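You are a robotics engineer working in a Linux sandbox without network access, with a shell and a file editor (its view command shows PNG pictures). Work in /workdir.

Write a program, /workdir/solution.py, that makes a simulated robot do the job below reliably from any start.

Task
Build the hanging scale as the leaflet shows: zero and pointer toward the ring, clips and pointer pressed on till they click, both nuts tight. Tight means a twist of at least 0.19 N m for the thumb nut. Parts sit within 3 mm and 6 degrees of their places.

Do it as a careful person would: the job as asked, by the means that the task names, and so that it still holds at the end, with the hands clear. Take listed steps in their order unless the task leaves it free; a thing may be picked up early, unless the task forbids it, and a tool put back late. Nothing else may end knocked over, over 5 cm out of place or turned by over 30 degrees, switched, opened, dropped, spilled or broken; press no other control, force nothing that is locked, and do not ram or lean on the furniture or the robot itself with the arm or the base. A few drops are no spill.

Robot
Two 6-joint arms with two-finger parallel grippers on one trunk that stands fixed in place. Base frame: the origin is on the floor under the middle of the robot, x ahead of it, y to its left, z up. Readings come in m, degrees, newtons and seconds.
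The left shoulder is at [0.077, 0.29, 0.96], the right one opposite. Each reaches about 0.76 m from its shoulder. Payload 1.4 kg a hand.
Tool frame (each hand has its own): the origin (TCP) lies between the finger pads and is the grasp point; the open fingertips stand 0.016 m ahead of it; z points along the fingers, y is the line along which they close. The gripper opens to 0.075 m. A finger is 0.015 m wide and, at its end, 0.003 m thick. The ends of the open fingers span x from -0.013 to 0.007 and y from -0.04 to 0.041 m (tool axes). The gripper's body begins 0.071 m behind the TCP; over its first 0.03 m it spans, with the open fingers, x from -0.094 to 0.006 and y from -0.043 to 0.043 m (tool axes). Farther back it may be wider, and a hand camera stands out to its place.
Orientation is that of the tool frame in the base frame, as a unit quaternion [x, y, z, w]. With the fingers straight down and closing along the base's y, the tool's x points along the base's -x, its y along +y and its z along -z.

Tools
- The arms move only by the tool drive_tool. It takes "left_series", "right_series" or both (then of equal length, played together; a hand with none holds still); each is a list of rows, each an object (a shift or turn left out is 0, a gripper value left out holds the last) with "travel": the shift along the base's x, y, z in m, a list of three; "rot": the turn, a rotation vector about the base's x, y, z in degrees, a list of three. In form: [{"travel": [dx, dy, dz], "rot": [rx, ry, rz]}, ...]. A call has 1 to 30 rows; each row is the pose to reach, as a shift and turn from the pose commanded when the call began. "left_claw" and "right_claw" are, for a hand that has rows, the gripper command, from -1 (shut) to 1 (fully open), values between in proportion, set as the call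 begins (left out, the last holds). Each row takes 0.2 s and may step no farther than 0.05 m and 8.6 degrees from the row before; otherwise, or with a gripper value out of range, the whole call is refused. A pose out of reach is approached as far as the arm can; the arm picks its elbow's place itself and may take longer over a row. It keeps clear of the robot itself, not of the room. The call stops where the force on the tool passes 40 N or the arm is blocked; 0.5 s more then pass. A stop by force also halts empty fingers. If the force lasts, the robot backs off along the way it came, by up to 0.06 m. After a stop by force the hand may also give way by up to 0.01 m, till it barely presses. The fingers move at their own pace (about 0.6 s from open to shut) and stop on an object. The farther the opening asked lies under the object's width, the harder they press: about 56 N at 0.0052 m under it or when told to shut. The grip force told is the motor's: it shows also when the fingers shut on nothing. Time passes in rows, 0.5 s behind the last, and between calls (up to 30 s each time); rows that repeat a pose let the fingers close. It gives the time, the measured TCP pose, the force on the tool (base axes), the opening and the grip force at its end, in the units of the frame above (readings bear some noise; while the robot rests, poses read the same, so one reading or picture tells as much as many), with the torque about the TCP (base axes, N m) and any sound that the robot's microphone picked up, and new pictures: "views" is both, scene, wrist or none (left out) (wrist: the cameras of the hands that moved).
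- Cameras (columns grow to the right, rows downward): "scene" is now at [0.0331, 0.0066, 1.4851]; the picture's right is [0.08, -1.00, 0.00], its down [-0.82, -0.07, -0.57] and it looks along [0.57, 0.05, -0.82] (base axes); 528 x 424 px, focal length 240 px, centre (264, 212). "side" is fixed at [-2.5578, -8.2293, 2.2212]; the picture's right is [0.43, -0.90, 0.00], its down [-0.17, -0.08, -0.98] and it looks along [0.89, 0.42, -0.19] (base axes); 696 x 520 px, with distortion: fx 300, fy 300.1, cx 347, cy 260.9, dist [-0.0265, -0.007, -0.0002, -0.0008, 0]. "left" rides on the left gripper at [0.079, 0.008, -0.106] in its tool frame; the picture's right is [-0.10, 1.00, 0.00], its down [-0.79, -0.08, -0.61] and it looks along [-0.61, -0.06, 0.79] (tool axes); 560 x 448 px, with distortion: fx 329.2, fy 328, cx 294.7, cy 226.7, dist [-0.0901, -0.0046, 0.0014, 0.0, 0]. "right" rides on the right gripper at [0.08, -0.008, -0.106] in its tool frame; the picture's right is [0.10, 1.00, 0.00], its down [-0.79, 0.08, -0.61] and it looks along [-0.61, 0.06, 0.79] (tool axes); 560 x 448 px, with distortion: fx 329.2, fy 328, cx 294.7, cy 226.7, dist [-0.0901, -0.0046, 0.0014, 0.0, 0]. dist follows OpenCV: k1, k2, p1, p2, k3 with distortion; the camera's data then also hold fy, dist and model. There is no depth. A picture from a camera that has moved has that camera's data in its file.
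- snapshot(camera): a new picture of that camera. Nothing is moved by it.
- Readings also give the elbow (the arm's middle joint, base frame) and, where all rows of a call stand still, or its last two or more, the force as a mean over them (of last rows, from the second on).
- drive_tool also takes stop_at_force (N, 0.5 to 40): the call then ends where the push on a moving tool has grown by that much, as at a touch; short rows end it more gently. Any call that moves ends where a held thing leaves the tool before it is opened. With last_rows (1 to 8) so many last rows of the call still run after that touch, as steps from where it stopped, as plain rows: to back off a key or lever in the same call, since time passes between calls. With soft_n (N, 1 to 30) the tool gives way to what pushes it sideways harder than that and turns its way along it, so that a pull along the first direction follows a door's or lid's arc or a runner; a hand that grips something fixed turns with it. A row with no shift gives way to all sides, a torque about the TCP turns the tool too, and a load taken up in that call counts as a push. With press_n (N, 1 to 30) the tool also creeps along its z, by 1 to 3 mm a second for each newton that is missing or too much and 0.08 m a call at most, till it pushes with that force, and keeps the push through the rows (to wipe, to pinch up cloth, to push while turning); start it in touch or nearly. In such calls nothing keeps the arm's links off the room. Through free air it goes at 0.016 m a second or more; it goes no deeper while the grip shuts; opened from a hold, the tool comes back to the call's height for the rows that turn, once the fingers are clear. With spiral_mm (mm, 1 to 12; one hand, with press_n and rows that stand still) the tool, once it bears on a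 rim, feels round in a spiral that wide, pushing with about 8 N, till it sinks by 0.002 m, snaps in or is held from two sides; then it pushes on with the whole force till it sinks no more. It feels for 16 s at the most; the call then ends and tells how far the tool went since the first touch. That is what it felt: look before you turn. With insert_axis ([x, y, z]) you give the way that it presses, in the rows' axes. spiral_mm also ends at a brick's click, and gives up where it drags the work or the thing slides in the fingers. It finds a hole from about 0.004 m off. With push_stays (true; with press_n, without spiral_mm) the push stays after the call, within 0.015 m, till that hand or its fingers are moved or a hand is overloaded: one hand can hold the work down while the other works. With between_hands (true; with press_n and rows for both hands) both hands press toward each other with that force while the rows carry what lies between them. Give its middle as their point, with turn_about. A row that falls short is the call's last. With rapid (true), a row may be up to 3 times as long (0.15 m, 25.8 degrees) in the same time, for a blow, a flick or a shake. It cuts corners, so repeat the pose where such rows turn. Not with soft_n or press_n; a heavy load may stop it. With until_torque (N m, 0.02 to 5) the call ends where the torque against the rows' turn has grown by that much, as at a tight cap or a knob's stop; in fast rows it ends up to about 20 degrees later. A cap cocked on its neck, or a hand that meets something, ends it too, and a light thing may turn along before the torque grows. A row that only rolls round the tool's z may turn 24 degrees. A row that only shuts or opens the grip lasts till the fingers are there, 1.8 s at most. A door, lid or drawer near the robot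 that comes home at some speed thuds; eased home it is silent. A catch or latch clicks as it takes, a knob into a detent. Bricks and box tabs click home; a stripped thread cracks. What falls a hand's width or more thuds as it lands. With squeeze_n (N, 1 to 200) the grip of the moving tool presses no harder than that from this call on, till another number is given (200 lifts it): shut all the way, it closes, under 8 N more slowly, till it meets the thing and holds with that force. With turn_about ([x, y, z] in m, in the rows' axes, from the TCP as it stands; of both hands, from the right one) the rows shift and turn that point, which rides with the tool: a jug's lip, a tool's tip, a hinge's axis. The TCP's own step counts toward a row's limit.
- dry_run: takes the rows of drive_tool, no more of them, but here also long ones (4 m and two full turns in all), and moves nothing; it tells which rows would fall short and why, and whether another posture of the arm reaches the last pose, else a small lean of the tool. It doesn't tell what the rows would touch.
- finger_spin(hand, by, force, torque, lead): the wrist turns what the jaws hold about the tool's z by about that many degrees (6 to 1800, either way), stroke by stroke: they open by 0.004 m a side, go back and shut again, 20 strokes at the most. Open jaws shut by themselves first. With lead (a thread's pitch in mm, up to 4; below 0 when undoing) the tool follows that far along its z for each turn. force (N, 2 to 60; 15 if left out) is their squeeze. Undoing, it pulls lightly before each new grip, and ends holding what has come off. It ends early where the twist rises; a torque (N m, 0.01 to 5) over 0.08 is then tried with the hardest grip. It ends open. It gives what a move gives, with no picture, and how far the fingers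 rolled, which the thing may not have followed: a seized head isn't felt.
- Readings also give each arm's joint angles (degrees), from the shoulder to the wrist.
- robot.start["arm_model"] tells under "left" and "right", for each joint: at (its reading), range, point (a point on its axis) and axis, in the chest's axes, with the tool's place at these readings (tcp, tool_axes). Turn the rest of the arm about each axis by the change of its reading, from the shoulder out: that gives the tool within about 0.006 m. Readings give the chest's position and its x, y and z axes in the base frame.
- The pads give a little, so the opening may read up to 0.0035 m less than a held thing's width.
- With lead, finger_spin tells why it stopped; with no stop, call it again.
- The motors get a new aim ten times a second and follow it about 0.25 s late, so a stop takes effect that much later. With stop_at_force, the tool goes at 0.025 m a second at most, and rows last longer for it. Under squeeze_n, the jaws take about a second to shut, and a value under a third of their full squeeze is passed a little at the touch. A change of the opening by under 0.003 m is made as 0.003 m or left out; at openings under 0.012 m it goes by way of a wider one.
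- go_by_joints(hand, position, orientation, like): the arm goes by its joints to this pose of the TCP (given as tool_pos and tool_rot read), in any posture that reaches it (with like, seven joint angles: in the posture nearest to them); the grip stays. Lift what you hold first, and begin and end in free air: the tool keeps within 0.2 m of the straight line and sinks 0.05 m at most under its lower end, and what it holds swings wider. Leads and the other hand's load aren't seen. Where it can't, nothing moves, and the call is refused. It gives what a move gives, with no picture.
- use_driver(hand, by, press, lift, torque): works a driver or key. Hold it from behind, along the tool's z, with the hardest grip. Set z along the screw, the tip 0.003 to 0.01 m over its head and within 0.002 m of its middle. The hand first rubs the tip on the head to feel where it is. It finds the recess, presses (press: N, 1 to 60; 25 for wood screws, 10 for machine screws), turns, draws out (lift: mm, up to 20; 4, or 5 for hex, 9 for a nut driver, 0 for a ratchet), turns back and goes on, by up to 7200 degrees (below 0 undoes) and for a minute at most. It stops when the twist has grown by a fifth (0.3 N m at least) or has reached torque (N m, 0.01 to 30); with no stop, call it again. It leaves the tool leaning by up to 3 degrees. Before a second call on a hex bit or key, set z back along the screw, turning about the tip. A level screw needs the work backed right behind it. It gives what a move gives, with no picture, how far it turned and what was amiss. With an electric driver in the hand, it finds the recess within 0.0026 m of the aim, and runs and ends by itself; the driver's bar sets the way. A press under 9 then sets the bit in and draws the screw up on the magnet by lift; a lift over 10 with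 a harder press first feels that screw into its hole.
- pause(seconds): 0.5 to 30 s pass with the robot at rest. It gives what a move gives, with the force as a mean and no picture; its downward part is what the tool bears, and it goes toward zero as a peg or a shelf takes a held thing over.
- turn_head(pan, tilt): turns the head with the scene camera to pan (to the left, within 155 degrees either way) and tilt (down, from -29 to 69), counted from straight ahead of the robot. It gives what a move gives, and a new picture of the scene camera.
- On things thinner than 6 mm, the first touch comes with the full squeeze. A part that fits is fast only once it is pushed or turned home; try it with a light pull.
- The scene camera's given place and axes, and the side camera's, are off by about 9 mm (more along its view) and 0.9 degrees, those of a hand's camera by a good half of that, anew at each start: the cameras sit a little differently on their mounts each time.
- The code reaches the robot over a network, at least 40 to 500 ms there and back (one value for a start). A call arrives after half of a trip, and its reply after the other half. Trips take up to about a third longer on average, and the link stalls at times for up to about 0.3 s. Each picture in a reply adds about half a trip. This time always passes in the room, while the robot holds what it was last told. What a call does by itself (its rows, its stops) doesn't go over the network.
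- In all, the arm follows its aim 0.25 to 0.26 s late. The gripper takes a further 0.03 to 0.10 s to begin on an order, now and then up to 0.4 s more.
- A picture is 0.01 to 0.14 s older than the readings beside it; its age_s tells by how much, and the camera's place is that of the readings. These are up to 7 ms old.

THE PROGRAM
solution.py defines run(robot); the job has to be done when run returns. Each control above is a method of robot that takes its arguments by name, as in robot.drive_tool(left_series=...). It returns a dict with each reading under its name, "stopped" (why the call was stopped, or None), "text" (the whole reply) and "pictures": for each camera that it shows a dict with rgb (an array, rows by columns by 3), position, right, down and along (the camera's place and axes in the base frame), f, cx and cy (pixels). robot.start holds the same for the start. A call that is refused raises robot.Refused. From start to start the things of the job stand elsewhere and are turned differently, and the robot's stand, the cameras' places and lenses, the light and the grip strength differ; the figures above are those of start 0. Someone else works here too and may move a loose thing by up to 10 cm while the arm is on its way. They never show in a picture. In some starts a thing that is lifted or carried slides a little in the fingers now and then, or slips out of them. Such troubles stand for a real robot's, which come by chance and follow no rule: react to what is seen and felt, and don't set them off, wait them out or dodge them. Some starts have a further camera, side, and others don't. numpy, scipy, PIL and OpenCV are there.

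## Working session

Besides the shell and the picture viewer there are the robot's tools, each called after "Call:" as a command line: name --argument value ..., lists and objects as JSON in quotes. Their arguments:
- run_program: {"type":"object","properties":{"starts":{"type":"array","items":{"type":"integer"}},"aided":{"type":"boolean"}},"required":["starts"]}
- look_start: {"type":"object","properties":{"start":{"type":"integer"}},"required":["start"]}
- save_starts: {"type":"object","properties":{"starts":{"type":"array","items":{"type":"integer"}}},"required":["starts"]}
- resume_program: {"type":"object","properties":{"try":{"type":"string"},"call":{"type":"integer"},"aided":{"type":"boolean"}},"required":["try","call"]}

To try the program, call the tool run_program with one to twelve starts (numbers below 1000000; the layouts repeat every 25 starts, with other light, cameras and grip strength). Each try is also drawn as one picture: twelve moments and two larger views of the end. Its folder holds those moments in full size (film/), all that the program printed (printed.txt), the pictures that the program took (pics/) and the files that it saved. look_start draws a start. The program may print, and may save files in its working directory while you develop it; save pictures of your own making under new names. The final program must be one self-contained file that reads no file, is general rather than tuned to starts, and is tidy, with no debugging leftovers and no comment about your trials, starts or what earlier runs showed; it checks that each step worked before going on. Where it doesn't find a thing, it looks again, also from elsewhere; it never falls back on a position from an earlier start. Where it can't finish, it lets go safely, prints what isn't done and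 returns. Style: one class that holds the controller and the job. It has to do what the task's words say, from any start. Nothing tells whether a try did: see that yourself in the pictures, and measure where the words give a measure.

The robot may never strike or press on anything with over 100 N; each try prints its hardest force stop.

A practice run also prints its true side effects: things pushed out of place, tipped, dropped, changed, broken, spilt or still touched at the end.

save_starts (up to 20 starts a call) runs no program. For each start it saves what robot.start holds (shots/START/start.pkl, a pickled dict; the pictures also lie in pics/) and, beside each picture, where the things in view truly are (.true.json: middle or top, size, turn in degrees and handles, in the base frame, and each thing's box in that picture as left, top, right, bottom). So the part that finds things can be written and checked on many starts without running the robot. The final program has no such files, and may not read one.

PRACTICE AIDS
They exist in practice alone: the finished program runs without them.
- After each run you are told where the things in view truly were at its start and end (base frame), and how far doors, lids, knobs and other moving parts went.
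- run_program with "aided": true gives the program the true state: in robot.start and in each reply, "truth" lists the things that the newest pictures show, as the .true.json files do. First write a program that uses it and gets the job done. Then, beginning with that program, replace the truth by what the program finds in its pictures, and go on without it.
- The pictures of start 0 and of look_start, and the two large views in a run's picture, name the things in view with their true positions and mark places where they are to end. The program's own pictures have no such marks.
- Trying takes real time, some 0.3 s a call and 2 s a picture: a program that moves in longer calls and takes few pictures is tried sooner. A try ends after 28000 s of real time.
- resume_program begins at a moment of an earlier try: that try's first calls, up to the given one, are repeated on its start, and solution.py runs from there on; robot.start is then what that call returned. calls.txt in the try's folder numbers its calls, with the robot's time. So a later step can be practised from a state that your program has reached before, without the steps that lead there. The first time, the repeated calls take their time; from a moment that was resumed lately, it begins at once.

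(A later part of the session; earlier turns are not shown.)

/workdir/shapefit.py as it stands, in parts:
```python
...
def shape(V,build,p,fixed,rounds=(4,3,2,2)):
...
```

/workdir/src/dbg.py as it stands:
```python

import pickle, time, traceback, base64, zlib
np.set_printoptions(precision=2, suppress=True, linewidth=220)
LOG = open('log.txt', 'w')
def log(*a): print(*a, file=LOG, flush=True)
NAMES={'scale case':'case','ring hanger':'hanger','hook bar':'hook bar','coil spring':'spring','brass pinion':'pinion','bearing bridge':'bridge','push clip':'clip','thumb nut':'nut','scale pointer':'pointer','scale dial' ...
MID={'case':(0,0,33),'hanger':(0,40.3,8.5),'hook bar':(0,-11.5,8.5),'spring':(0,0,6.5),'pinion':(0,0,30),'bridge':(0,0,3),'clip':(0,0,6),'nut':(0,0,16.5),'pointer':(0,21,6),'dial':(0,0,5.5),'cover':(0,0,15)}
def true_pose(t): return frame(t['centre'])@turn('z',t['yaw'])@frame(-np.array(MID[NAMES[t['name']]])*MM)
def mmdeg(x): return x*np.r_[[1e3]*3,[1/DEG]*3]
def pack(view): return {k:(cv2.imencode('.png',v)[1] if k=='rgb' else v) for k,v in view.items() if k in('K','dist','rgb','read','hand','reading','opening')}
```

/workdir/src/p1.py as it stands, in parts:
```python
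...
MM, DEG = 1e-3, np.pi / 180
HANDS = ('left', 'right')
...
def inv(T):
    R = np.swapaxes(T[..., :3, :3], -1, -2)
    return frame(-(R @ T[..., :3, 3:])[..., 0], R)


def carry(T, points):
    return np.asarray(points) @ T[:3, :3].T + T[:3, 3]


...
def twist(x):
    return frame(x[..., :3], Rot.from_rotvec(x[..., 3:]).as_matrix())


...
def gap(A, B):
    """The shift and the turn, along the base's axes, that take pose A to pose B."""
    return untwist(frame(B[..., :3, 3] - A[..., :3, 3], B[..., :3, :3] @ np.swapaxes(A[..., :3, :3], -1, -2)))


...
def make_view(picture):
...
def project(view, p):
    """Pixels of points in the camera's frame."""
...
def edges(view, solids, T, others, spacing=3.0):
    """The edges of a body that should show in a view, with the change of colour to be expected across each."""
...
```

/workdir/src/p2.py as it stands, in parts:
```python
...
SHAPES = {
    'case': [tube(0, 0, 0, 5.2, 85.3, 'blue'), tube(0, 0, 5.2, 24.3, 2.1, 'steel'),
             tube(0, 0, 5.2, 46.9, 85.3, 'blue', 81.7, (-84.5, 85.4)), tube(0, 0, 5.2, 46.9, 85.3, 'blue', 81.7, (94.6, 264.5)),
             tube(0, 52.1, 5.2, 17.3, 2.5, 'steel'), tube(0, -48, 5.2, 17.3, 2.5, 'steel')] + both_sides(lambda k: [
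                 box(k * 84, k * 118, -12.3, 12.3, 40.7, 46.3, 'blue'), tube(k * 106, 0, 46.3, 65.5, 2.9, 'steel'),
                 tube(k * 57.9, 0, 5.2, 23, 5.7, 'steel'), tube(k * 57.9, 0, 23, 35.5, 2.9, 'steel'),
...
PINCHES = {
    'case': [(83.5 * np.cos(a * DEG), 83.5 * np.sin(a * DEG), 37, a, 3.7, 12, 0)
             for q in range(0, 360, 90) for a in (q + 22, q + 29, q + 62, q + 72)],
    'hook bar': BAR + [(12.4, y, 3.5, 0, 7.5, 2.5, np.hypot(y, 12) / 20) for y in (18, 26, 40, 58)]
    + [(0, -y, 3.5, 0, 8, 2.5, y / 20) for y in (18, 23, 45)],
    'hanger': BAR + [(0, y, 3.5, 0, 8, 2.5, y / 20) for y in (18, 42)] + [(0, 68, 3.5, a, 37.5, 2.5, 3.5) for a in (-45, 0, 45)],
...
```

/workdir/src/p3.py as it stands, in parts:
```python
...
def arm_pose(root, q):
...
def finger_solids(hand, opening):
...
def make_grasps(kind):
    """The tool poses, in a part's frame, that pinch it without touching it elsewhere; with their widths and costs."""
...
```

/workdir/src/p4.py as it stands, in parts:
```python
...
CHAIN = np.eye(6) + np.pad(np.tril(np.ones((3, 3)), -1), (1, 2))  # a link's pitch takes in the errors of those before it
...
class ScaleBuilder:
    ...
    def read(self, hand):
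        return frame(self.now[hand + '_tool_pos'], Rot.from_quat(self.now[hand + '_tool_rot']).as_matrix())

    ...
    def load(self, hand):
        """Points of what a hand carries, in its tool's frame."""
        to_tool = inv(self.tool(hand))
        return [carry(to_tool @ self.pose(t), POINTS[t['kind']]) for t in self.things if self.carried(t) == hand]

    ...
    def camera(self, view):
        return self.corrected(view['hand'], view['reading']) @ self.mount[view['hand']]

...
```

```bash
cd /workdir; cat > off.py <<'E'
import os,glob,json,sys
_cwd=os.getcwd()
exec(''.join(open(f).read() for f in sorted(glob.glob('/workdir/src/p*.py')))+open('/workdir/src/dbg.py').read().replace("open('log.txt', 'w')","sys.stdout"))
def unpack(v):
    v=dict(v); rgb=cv2.imdecode(v['rgb'],-1); R=v['read']
    w=make_view(dict(f=v['K'][0,0],fy=v['K'][1,1],cx=v['K'][0,2],cy=v['K'][1,2],dist=v['dist'],rgb=rgb,position=R[:3,3],right=R[:3,0],down=R[:3,1],along=R[:3,2]))
    return dict(v,**w,fingers=finger_solids(v['hand'],v['opening']))
_G={}
def blank(cls=None):
    s=object.__new__(cls or ScaleBuilder)
    if not _G: _G.update({k:make_grasps(k) for k in PINCHES})
    s.grasps=_G; s.views=[]; return s
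def survey(run,views=True):
    d=pickle.load(open(f'/workdir/runs/{run}/survey.pkl','rb')); s=blank(); s.__dict__.update(d['state'])
    if views: s.views=[unpack(v) for v in d['views']]
    return s
def truth(start):
    out=[]
    for f in glob.glob(f'/workdir/shots/{start%25}/pics/*.true.json')+glob.glob(f'/workdir/extra/{start%25}.json'):
        d=json.load(open(f))
        for t in d['things'] if isinstance(d,dict) else d:
            if not any(u['name']==t['name'] and u['centre']==t['centre'] for u in out): out.append(t)
    return out
def draw(s,v,items,scale=1,gamma=1.4,centre=None,half=None,size=None):
    """items: (kind or solids, world pose)"""
    im=(255*(v['rgb'][...,::-1]/255.)**(1/gamma)).astype(np.uint8); Ci=inv(v['camera'] if 'camera' in v else s.camera(v)); pts=[]
    items=[(SHAPES[k] if isinstance(k,str) else k,Ci@T) for k,T in items]
    for k,(solids,T) in enumerate(items):
        e=edges(v,solids,T,[it for j,it in enumerate(items) if j!=k]+[(v['fingers'],inv(s.mount[v['hand']]))],2.)
        pts.append(project(v,carry(T,e['P'])) if e else np.zeros((0,2)))
    x0=y0=0
    if size:
        if centre is None:
            p=pts[0] if len(pts[0]) else np.array([[0,0],[560,448]]); centre=(p.max(0)+p.min(0))/2; half=half or int((p.max(0)-p.min(0)).max()/2+15)
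        x0,y0=int(centre[0])-half,int(centre[1])-half
        im=cv2.copyMakeBorder(im,400,400,400,400,0)[y0+400:y0+400+2*half,x0+400:x0+400+2*half]; scale=size/(2*half)
        im=cv2.resize(im,(size,size),interpolation=cv2.INTER_CUBIC)
    else: im=cv2.resize(im,None,fx=scale,fy=scale,interpolation=cv2.INTER_CUBIC if scale>=1 else cv2.INTER_AREA)
    for k,uv in enumerate(pts):
        for u in ((uv-(x0,y0)+0.5)*scale-0.5).round().astype(int):
            if 0<=u[0]<im.shape[1] and 0<=u[1]<im.shape[0]: im[u[1],u[0]]=[(0,255,255),(255,0,255),(0,0,255),(255,255,0)][min(k,1+k%3)]
    return im[::-1,::-1].copy()
def sheet(ims,cols,out='/workdir/v/a.png'):
    ims=list(ims)
    while len(ims)%cols: ims.append(ims[0]*0)
    cv2.imwrite(out,np.vstack([np.hstack(ims[i:i+cols]) for i in range(0,len(ims),cols)]))
E
cat > t.py <<'E'
exec(open('off.py').read())
for run in ('014_start2','014_start17','014_start1','014_start18','013_start0'):
  s=survey(run,False); T=true_pose([t for t in truth(int(run[9:])) if t['name']=='scale case'][0])
  for h in HANDS:
    X=[x for x in s.sightings if x['hand']==h]; q=np.array([x['q'] for x in X]); seen=np.array([x['seen'] for x in X])
    for mode in (0,1):
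      def res(x):
        P=arm_pose(s.root[h]+mode*x[12:15]*1e-3,q+CHAIN@(x[:6]*DEG))@s.mount[h]@twist(x[6:12]*np.r_[[1e-3]*3,[DEG]*3])@seen
        return np.r_[(mmdeg(gap(T,P))*[1,1,1,4,4,4]).ravel(),x[:6]/3,x[6:9],x[9:12]*3,x[12:]/20]
      r=least_squares(res,np.zeros(15),loss='soft_l1'); e=r.fun[:6*len(X)].reshape(-1,6)/[1,1,1,4,4,4]
      print(run[9:],h[0],mode,r.x[:6],r.x[12:],np.sqrt((e**2).mean(0)))
E
python t.py
```

```text
2 l 0 [ 1.29 -1.39  1.97 -4.19 -1.65  2.07] [0. 0. 0.] [1.82 1.52 1.4  0.24 0.47 0.17]
2 l 1 [ 0.61 -0.12 -0.42 -3.48 -1.58  1.43] [12.45  0.8   0.61] [0.4  0.99 0.75 0.14 0.13 0.14]
2 r 0 [ 1.32  3.61 -6.38  7.72 -0.54  0.28] [0. 0. 0.] [3.22 3.07 2.01 0.28 0.47 0.36]
2 r 1 [-0.33 -0.61 -0.47  6.47 -0.17 -1.19] [-28.34   1.66   8.52] [0.79 0.64 0.78 0.13 0.17 0.13]
17 l 0 [-0.   -0.49  0.8  -2.19  1.6  -0.96] [0. 0. 0.] [2.05 1.15 1.12 0.25 0.26 0.13]
17 l 1 [ 0.11  0.08 -1.02 -1.17  1.56 -0.9 ] [ 6.66 -3.5   3.78] [0.41 0.6  0.88 0.16 0.26 0.14]
17 r 0 [ 1.43  1.53 -2.4   3.23 -2.78  2.6 ] [0. 0. 0.] [1.95 1.   2.28 0.15 0.34 0.26]
17 r 1 [ 0.64 -0.41  0.04  2.99 -2.52  1.92] [-13.71  -0.11   4.82] [0.33 0.71 0.78 0.09 0.16 0.18]
1 l 0 [ 0.71 -2.99  4.5  -5.98  0.96  0.25] [0. 0. 0.] [4.37 3.32 2.15 0.14 0.28 0.3 ]
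1 l 1 [ 0.13 -0.99  0.68 -4.43  1.02 -0.34] [14.18 -1.11  0.26] [5.6  1.89 1.41 0.13 0.18 0.21]
1 r 0 [-1.98 -2.19  3.68 -6.76  1.86 -0.96] [0. 0. 0.] [3.72 2.91 3.95 0.37 0.52 0.28]
1 r 1 [-0.68  0.33 -0.36 -5.54  1.54  0.02] [22.37 -2.77 -2.67] [0.85 0.53 0.5  0.1  0.12 0.18]
18 l 0 [-0.11  0.7  -0.72  0.56  0.81 -2.54] [0. 0. 0.] [0.7  0.64 0.64 0.22 0.17 0.18]
18 l 1 [-0.09  0.43 -0.75  0.81  0.8  -2.54] [-0.57  0.03  2.16] [0.78 0.6  0.35 0.2  0.18 0.19]
18 r 0 [-0.91 -1.84  3.42 -6.09 -1.04 -0.68] [0. 0. 0.] [2.25 2.12 0.93 0.28 0.48 0.3 ]
18 r 1 [ 0.   -0.03 -0.66 -4.06 -1.25  0.04] [16.06  1.73  0.07] [3.58 1.02 1.08 0.12 0.21 0.22]
0 l 0 [-0.3  -1.16  1.55 -2.85  1.94  0.99] [0. 0. 0.] [1.88 1.38 1.66 0.11 0.23 0.12]
0 l 1 [-0.23 -0.19 -0.41 -2.06  1.89  0.97] [ 7.77 -3.38  1.91] [0.28 0.58 0.83 0.11 0.16 0.13]
0 r 0 [-0.61 -0.65  0.76 -2.22  0.09  0.36] [0. 0. 0.] [1.51 0.54 1.06 0.14 0.24 0.24]
0 r 1 [-0.42 -0.4  -0.35 -1.45  0.04  0.55] [3.84 0.08 2.76] [1.19 0.63 1.14 0.13 0.21 0.23]
```

```bash
cd /workdir && wc -l src/*.py && cat src/p1.py
```

```text
   10 src/dbg.py
  354 src/p1.py
   75 src/p2.py
  119 src/p3.py
  271 src/p4.py
  829 total
"""Builds the hanging scale: finds the parts with the hand cameras, then fits them in the leaflet's order."""
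import cv2
import numpy as np
from scipy.optimize import least_squares
from scipy.spatial import ConvexHull
from scipy.spatial.transform import Rotation as Rot

MM, DEG = 1e-3, np.pi / 180
HANDS = ('left', 'right')


# ---------------------------------------------------------------- poses

def frame(pos=(0, 0, 0), rot=np.eye(3)):
    pos, rot = np.asarray(pos, float), np.asarray(rot, float)
    T = np.zeros(np.broadcast_shapes(pos.shape[:-1], rot.shape[:-2]) + (4, 4))
    T[..., :3, :3], T[..., :3, 3], T[..., 3, 3] = rot, pos, 1
    return T


def turn(axis, degrees):
    """Poses that are turned about one axis."""
    return frame(rot=Rot.from_rotvec(np.multiply.outer(np.radians(degrees), np.eye(3)['xyz'.index(axis)])).as_matrix())


def inv(T):
    R = np.swapaxes(T[..., :3, :3], -1, -2)
    return frame(-(R @ T[..., :3, 3:])[..., 0], R)


def carry(T, points):
    return np.asarray(points) @ T[:3, :3].T + T[:3, 3]


def raised(T, height):
    return frame((0, 0, height)) @ T


def twist(x):
    return frame(x[..., :3], Rot.from_rotvec(x[..., 3:]).as_matrix())


def untwist(T):
    return np.concatenate([T[..., :3, 3], Rot.from_matrix(T[..., :3, :3]).as_rotvec()], -1)


def gap(A, B):
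    """The shift and the turn, along the base's axes, that take pose A to pose B."""
    return untwist(frame(B[..., :3, 3] - A[..., :3, 3], B[..., :3, :3] @ np.swapaxes(A[..., :3, :3], -1, -2)))


def length(v):
    return np.linalg.norm(v, axis=-1)


def unit(v):
    return v / np.maximum(length(v), 1e-12)[..., None]


def heading(T):
    return np.degrees(np.arctan2(T[1, 0] - T[0, 1], T[0, 0] + T[1, 1]))


def doubt(T, shift, rise, lean, spin):
    """The covariance, in a body's own axes, of errors (mm and degrees) sideways, upward, in tilt and in heading."""
    R = np.kron(np.eye(2), T[:3, :3])
    return R.T @ np.diag(np.square([shift * MM, shift * MM, rise * MM, lean * DEG, lean * DEG, spin * DEG])) @ R


# ---------------------------------------------------------------- solids

COLOURS = {'blue': (45, 95, 160), 'steel': (120, 118, 118), 'black': (30, 30, 33), 'brass': (175, 130, 30),
           'zinc': (205, 205, 210), 'paper': (225, 215, 205), 'red': (200, 25, 25), 'wood': (120, 75, 40),
           'bench': (75, 125, 90), 'hand': (45, 43, 43), 'glass': (105, 120, 105)}
MATERIALS = list(COLOURS)
ALBEDO = np.array(list(COLOURS.values()), float)


def hull(corners, material, drawn=True):
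    """A convex solid from its corners (mm). One that isn't drawn only hides what lies behind it."""
    v = np.array(corners, float) * MM
    planes = ConvexHull(v).equations
    planes = planes[np.sort(np.unique(planes.round(6) + 0.0, axis=0, return_index=True)[1])]
    on = np.abs(v @ planes[:, :3].T + planes[:, 3]) < 1e-7
    lines = [(v[i], v[j]) for i in range(len(v)) for j in range(i) if drawn and (on[i] & on[j]).sum() >= 2]
    return dict(planes=planes, lines=lines, material=MATERIALS.index(material), blocks=[v],
                centre=v.mean(0), reach=length(v - v.mean(0)).max())


def prism(outline, z0, z1, material, drawn=True):
    return hull([(x, y, z) for z in (z0, z1) for x, y in outline], material, drawn)


def box(x0, x1, y0, y1, z0, z1, material, drawn=True):
    return prism([(x0, y0), (x1, y0), (x1, y1), (x0, y1)], z0, z1, material, drawn)


def tube(x, y, z0, z1, radius, material, bore=0.0, arc=None, lying=False):
    """A cylinder or tube along z (mm). Lying: along y, with y for its height. arc limits it to a range of degrees."""
    R = np.array([[1., 0, 0], [0, 0, 1], [0, -1, 0]]) if lying else np.eye(3)
    centre = np.array((x, (z0 + z1) / 2, y) if lying else (x, y, (z0 + z1) / 2)) * MM
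    half, radius, bore = abs(z1 - z0) / 2 * MM, radius * MM, bore * MM
    a = np.radians(np.linspace(*(arc or (0, 360)), 33 if radius > 0.02 else 13))
    rims = np.array([np.c_[r * np.cos(a), r * np.sin(a), 0 * a + z] for r in (radius, bore) for z in (-half, half)])
    rims = rims @ R.T + centre
    blocks = [rims[:, i:i + 2].reshape(-1, 3) for i in range(len(a) - 1)] if bore else [rims[:2].reshape(-1, 3)]
    return dict(R=R, centre=centre, half=half, radius=radius, bore=bore, material=MATERIALS.index(material),
                arc=None if arc is None else np.radians(arc), reach=np.hypot(half, radius), blocks=blocks)


def hole(x, y, z, radius):
    """The dark mouth of a bore."""
    return tube(x, y, z - 0.02, z + 0.02, radius, 'black')


def moved(solids, T):
    out = []
    for s in solids:
        s = dict(s, centre=carry(T, s['centre']), blocks=[carry(T, b) for b in s['blocks']])
        if 'planes' in s:
            s.update(planes=s['planes'] @ inv(T), lines=[carry(T, ends) for ends in s['lines']])
        else:
            s.update(R=T[:3, :3] @ s['R'])
        out.append(s)
    return out


def corners(solids):
    return np.vstack([b for s in solids for b in s['blocks']])


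def hit_solid(s, eye, rays):
    """Distance to a solid along each ray from the eye (inf: none), and the normal there."""
    with np.errstate(divide='ignore', invalid='ignore'):
        if 'planes' in s:
            N = s['planes'][:, :3]
            rate = rays @ N.T
            t = -(N @ eye + s['planes'][:, 3]) / rate
            enter = np.where(rate < 0, t, -np.inf)
            near, far = enter.max(1), np.where(rate >= 0, t, np.inf).min(1)
            return np.where((near < far) & (near > 0), near, np.inf), N[enter.argmax(1)]
        o, d = (eye - s['centre']) @ s['R'], rays @ s['R']
        a, b = d[:, 0] ** 2 + d[:, 1] ** 2, d[:, :2] @ o[:2]
        best, normal = np.full(len(d), np.inf), np.zeros_like(d)
        cap = np.sign(o[2])
        for radius, side in ((s['radius'], 1), (s['bore'], -1), (None, 0)):
            if radius == 0:
                continue
            if side:
                t = (-b - side * np.sqrt(b * b - a * (o[:2] @ o[:2] - radius ** 2))) / a
                p = o + t[:, None] * d
                ok, n = np.abs(p[:, 2]) <= s['half'], p * (side / radius, side / radius, 0)
            else:
                t = (cap * s['half'] - o[2]) / d[:, 2]
                p = o + t[:, None] * d
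                r = np.hypot(p[:, 0], p[:, 1])
                ok, n = (r <= s['radius']) & (r >= s['bore']), np.broadcast_to((0, 0, cap), d.shape)
            ok &= (t > 0) & (t < best)
            if s['arc'] is not None:
                ok &= (np.arctan2(p[:, 1], p[:, 0]) - s['arc'][0]) % (2 * np.pi) <= s['arc'][1] - s['arc'][0]
            best[ok], normal[ok] = t[ok], n[ok]
        return best, normal @ s['R'].T


def cast(scene, rays):
    """What rays from the camera meet in a scene of (solids, pose in the camera): distance, normal, material, body."""
    dist, normal = np.full(len(rays), np.inf), np.zeros_like(rays)
    material, body = np.full(len(rays), MATERIALS.index('bench')), np.full(len(rays), -1)
    for k, (solids, T) in enumerate(scene):
        eye, local = -T[:3, 3] @ T[:3, :3], rays @ T[:3, :3]
        to, reach = np.array([s['centre'] for s in solids]) - eye, np.array([s['reach'] for s in solids])
        close = (to @ local.T) ** 2 > ((to * to).sum(1) - reach ** 2 - 1e-9)[:, None]
        for j in np.flatnonzero(close.any(1)):
            near = np.flatnonzero(close[j])
            t, n = hit_solid(solids[j], eye, local[near])
            first = t < dist[near]
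            i = near[first]
            dist[i], normal[i], material[i], body[i] = t[first], n[first] @ T[:3, :3].T, solids[j]['material'], k
    return dist, normal, material, body


def outline(solids, eye, step):
    """Points and directions along every edge and contour of the solids as seen from the eye, hidden or not."""
    points, ways = [], []

    def spaced(span, least):
        n = max(least, int(span / step))
        return (np.arange(n) + 0.5) / n

    def line(a, b):
        u = spaced(length(b - a), 1)
        points.append(a + u[:, None] * (b - a))
        ways.append(np.tile(unit(b - a), (len(u), 1)))

    def spoke(s, a):
        return np.stack([np.cos(a), np.sin(a), 0 * a], -1) @ s['R'].T

    for s in solids:
        if 'planes' in s:
            for a, b in s['lines']:
                line(a, b)
            continue
        a0, a1 = (0, 2 * np.pi) if s['arc'] is None else s['arc']
        up = s['R'][:, 2] * s['half']
        for r in filter(None, (s['radius'], s['bore'])):
            a = a0 + (a1 - a0) * spaced(r * (a1 - a0), 12)
            for end in (up, -up) if s['half'] > 0.2 * MM else (up,):
                points.append(s['centre'] + end + r * spoke(s, a))
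                ways.append(spoke(s, a + np.pi / 2))
        o = (eye - s['centre']) @ s['R']
        spread = np.arccos(min(1.0, s['radius'] / max(np.hypot(o[0], o[1]), 1e-9)))
        uprights = [(s['radius'], np.arctan2(o[1], o[0]) + k * spread) for k in (1, -1)]
        if s['arc'] is not None:
            uprights += [(r, a) for r in (s['radius'], s['bore']) for a in (a0, a1)]
        for r, a in uprights if s['half'] > 0.5 * MM else ():
            foot = s['centre'] + r * spoke(s, np.float64(a))
            line(foot - up, foot + up)
    return np.vstack(points), np.vstack(ways)


# ---------------------------------------------------------------- fitting solids to the edges in a picture

HUE_FIRST = np.float32(2.0 * np.eye(3) - 1.3 / 3)  # a change of hue counts for more than a shadow


def make_view(picture):
    K = np.array([[picture['f'], 0, picture['cx']], [0, picture.get('fy', picture['f']), picture['cy']], [0, 0, 1.]])
    axes = Rot.from_matrix(np.array([picture['right'], picture['down'], picture['along']]).T).as_matrix()
    rgb = np.ascontiguousarray(picture['rgb'])
    gain = np.float32(100.0 / max(np.percentile(rgb.max(2), 70), 20))
    tone = np.log(cv2.GaussianBlur(rgb.astype(np.float32), (0, 0), 0.7) * gain + 25) @ HUE_FIRST
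    return dict(K=K, dist=np.array(picture.get('dist', np.zeros(5)), float), rgb=rgb, tone=tone,
                read=frame(picture['position'], axes))


def project(view, p):
    """Pixels of points in the camera's frame."""
    k1, k2, p1, p2, k3 = view['dist']
    z = np.maximum(p[..., 2], 1e-3)
    x, y = p[..., 0] / z, p[..., 1] / z
    r = np.minimum(x * x + y * y, 2.0)
    g = 1 + r * (k1 + r * (k2 + r * k3))
    K = view['K']
    return np.stack([K[0, 0] * (x * g + 2 * p1 * x * y + p2 * (r + 2 * x * x)) + K[0, 2],
                     K[1, 1] * (y * g + p1 * (r + 2 * y * y) + 2 * p2 * x * y) + K[1, 2]], -1)


def rays_at(view, pixels):
    pixels, stop = np.array(pixels, float).reshape(-1, 1, 2), (cv2.TERM_CRITERIA_COUNT, 12, 0)
    xy = cv2.undistortPointsIter(pixels, view['K'], view['dist'], None, None, stop)[:, 0]
    return unit(np.c_[xy, np.ones(len(xy))])


def inside(view, p, border=4):
    uv, size = project(view, p), np.array(view['rgb'].shape[1::-1])
    return (p[..., 2] > 0.02) & (uv > border).all(-1) & (uv < size - 1 - border).all(-1)


def sample(image, pixels):
    grid = pixels.astype(np.float32)
    return cv2.remap(image, grid[..., 0], grid[..., 1], cv2.INTER_LINEAR, borderMode=cv2.BORDER_REPLICATE)


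def edges(view, solids, T, others, spacing=3.0):
    """The edges of a body that should show in a view, with the change of colour to be expected across each."""
    P, W = outline(solids, inv(T)[:3, 3], spacing * length(T[:3, 3]) / view['K'][0, 0])
    scene, p = [(solids, T)] + list(others), carry(T, P)
    keep = np.flatnonzero(inside(view, p))
    keep = keep[cast(scene, unit(p[keep]))[0] > length(p[keep]) - 0.5 * MM]
    if len(keep) < 10:
        return None
    uv = project(view, p[keep])
    across = unit(project(view, carry(T, P[keep] + 1e-4 * W[keep])) - uv)[:, ::-1] * (1, -1)
    _, normal, material, body = cast(scene, rays_at(view, np.vstack([uv - 1.2 * across, uv + 1.2 * across])))
    shade = np.where(body < 0, 1.0, 0.62 + 0.38 * np.maximum(normal @ view['read'][2, :3], -0.3))
    tone = (np.log(ALBEDO[material] * shade[:, None] * 0.8 + 25) @ HUE_FIRST).reshape(2, -1, 3)
    size = length(tone[1] - tone[0])
    good = (size > 0.15) & (body.reshape(2, -1) == 0).any(0)
    if good.sum() < 10:
        return None
    return dict(P=P[keep[good]], W=W[keep[good]], change=unit(tone[1] - tone[0])[good], size=size[good], across=across[good])


def find_edges(view, e, T, reach):
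    """Where each expected edge lies in the picture: its normal, its offset along that (px), and its strength."""
    uv = project(view, carry(T, e['P']))
    across = unit(project(view, carry(T, e['P'] + 1e-4 * e['W'])) - uv)[:, ::-1] * (1, -1)
    s = np.arange(-reach - 1, reach + 1.01, 0.5)
    line, along = uv[:, None] + s[None, :, None] * across[:, None], across[:, None, ::-1] * (1, -1)
    profile = np.einsum('nsc,nc->ns', sum(sample(view['tone'], line + k * along) for k in (-1, 0, 1)) / 3, e['change'])
    slope, s = profile[:, 2:] - profile[:, :-2], s[1:-1]
    mid = slope[:, 1:-1]
    peak = (mid >= slope[:, :-2]) & (mid > slope[:, 2:]) & (mid > 0.012)
    merit = peak * np.minimum(mid, 0.25 * e['size'][:, None]) * np.exp(-0.5 * (s[1:-1] / (0.7 * reach)) ** 2)
    i, n = merit.argmax(1) + 1, np.arange(len(uv))
    a, b, c = slope[n, i - 1], slope[n, i], slope[n, i + 1]
    offset = s[i] + 0.25 * np.clip((a - c) / np.minimum(a - 2 * b + c, -1e-9), -1, 1)
    return across, offset, np.where(merit.max(1) > 0, b, 0)


def pose_rates(view, P, T, across):
    """How far each edge point moves along its normal (px) for a shift and a turn of the body in its own axes."""
    p = carry(T, P)
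    uv = project(view, p)
    g = np.stack([((project(view, p + 1e-5 * T[:3, k]) - uv) * across).sum(1) / 1e-5 for k in range(3)], 1)
    return np.hstack([g, np.cross(P, g)])


def slide(view, e, T, reach):
    """Shifts a body in the picture, by up to reach px, to where its edges show best. Gives the pose and its merit."""
    uv = project(view, carry(T, e['P']))
    pick = slice(None, None, max(1, len(uv) // 200))
    if 'slopes' not in view:
        soft = cv2.GaussianBlur(view['tone'], (0, 0), 1.0)
        view['slopes'] = [cv2.copyMakeBorder(cv2.Sobel(soft, cv2.CV_32F, *d, scale=0.125), *[64] * 4, cv2.BORDER_CONSTANT)
                          for d in ((1, 0), (0, 1))]
    (gx, gy), n = view['slopes'], 2 * reach + 1
    total, most = np.zeros((n, n), np.float32), 0.04 + 0.05 * e['size'][pick]
    first = np.rint(uv[pick]).astype(int) + 64 - reach
    for (u, v), (nx, ny), change, cap in zip(first, e['across'][pick], e['change'][pick], most):
        total += np.clip(gx[v:v + n, u:u + n] @ np.float32(nx * change) + gy[v:v + n, u:u + n] @ np.float32(ny * change), -0.03, cap)
    dv, du = np.array(np.unravel_index(total.argmax(), total.shape)) - reach
    a, b = rays_at(view, [uv.mean(0), uv.mean(0) + (du, dv)])
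    return frame(rot=Rot.from_rotvec(np.cross(a, b)).as_matrix()) @ T, total.max() / most.sum()


def fit(view, solids, T0, spread, others=(), reaches=(5, 3, 2), search=0, start=None, spacing=3.0):
    """The pose of a body in the camera's frame from its edges, given a guess T0 with the covariance spread.

    share is the part of the expected edges that was found in place."""
    prior, T = np.linalg.inv(spread), T0 if start is None else start
    lost = dict(T=T0, share=0.0, count=0, cov=spread)
    if search:
        e = edges(view, solids, T, others, spacing)
        if e is None:
            return lost
        T = slide(view, e, T, search)[0]
    for reach in reaches:
        e = edges(view, solids, T, others, spacing)
        if e is None:
            return lost
        for _ in range(2):
            across, offset, strength = find_edges(view, e, T, reach)
            J = pose_rates(view, e['P'], T, across)
            x, off = np.zeros(6), untwist(inv(T0) @ T)
            for _ in range(4):
                miss = offset - J @ x
                w = np.minimum(strength / 0.08, 1) / (1 + (miss / (0.25 * reach)) ** 2) ** 2 / (0.4 * reach) ** 2
                H = J.T @ (w[:, None] * J) + prior
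                x = np.linalg.solve(H, J.T @ (w * offset) - prior @ off)
            T = T @ twist(x)
    good = (strength > 0.025) & (np.abs(miss) < 1.0)
    return dict(T=T, share=np.average(good, weights=np.minimum(e['size'], 0.8)), count=int(good.sum()), cov=np.linalg.inv(H))
```

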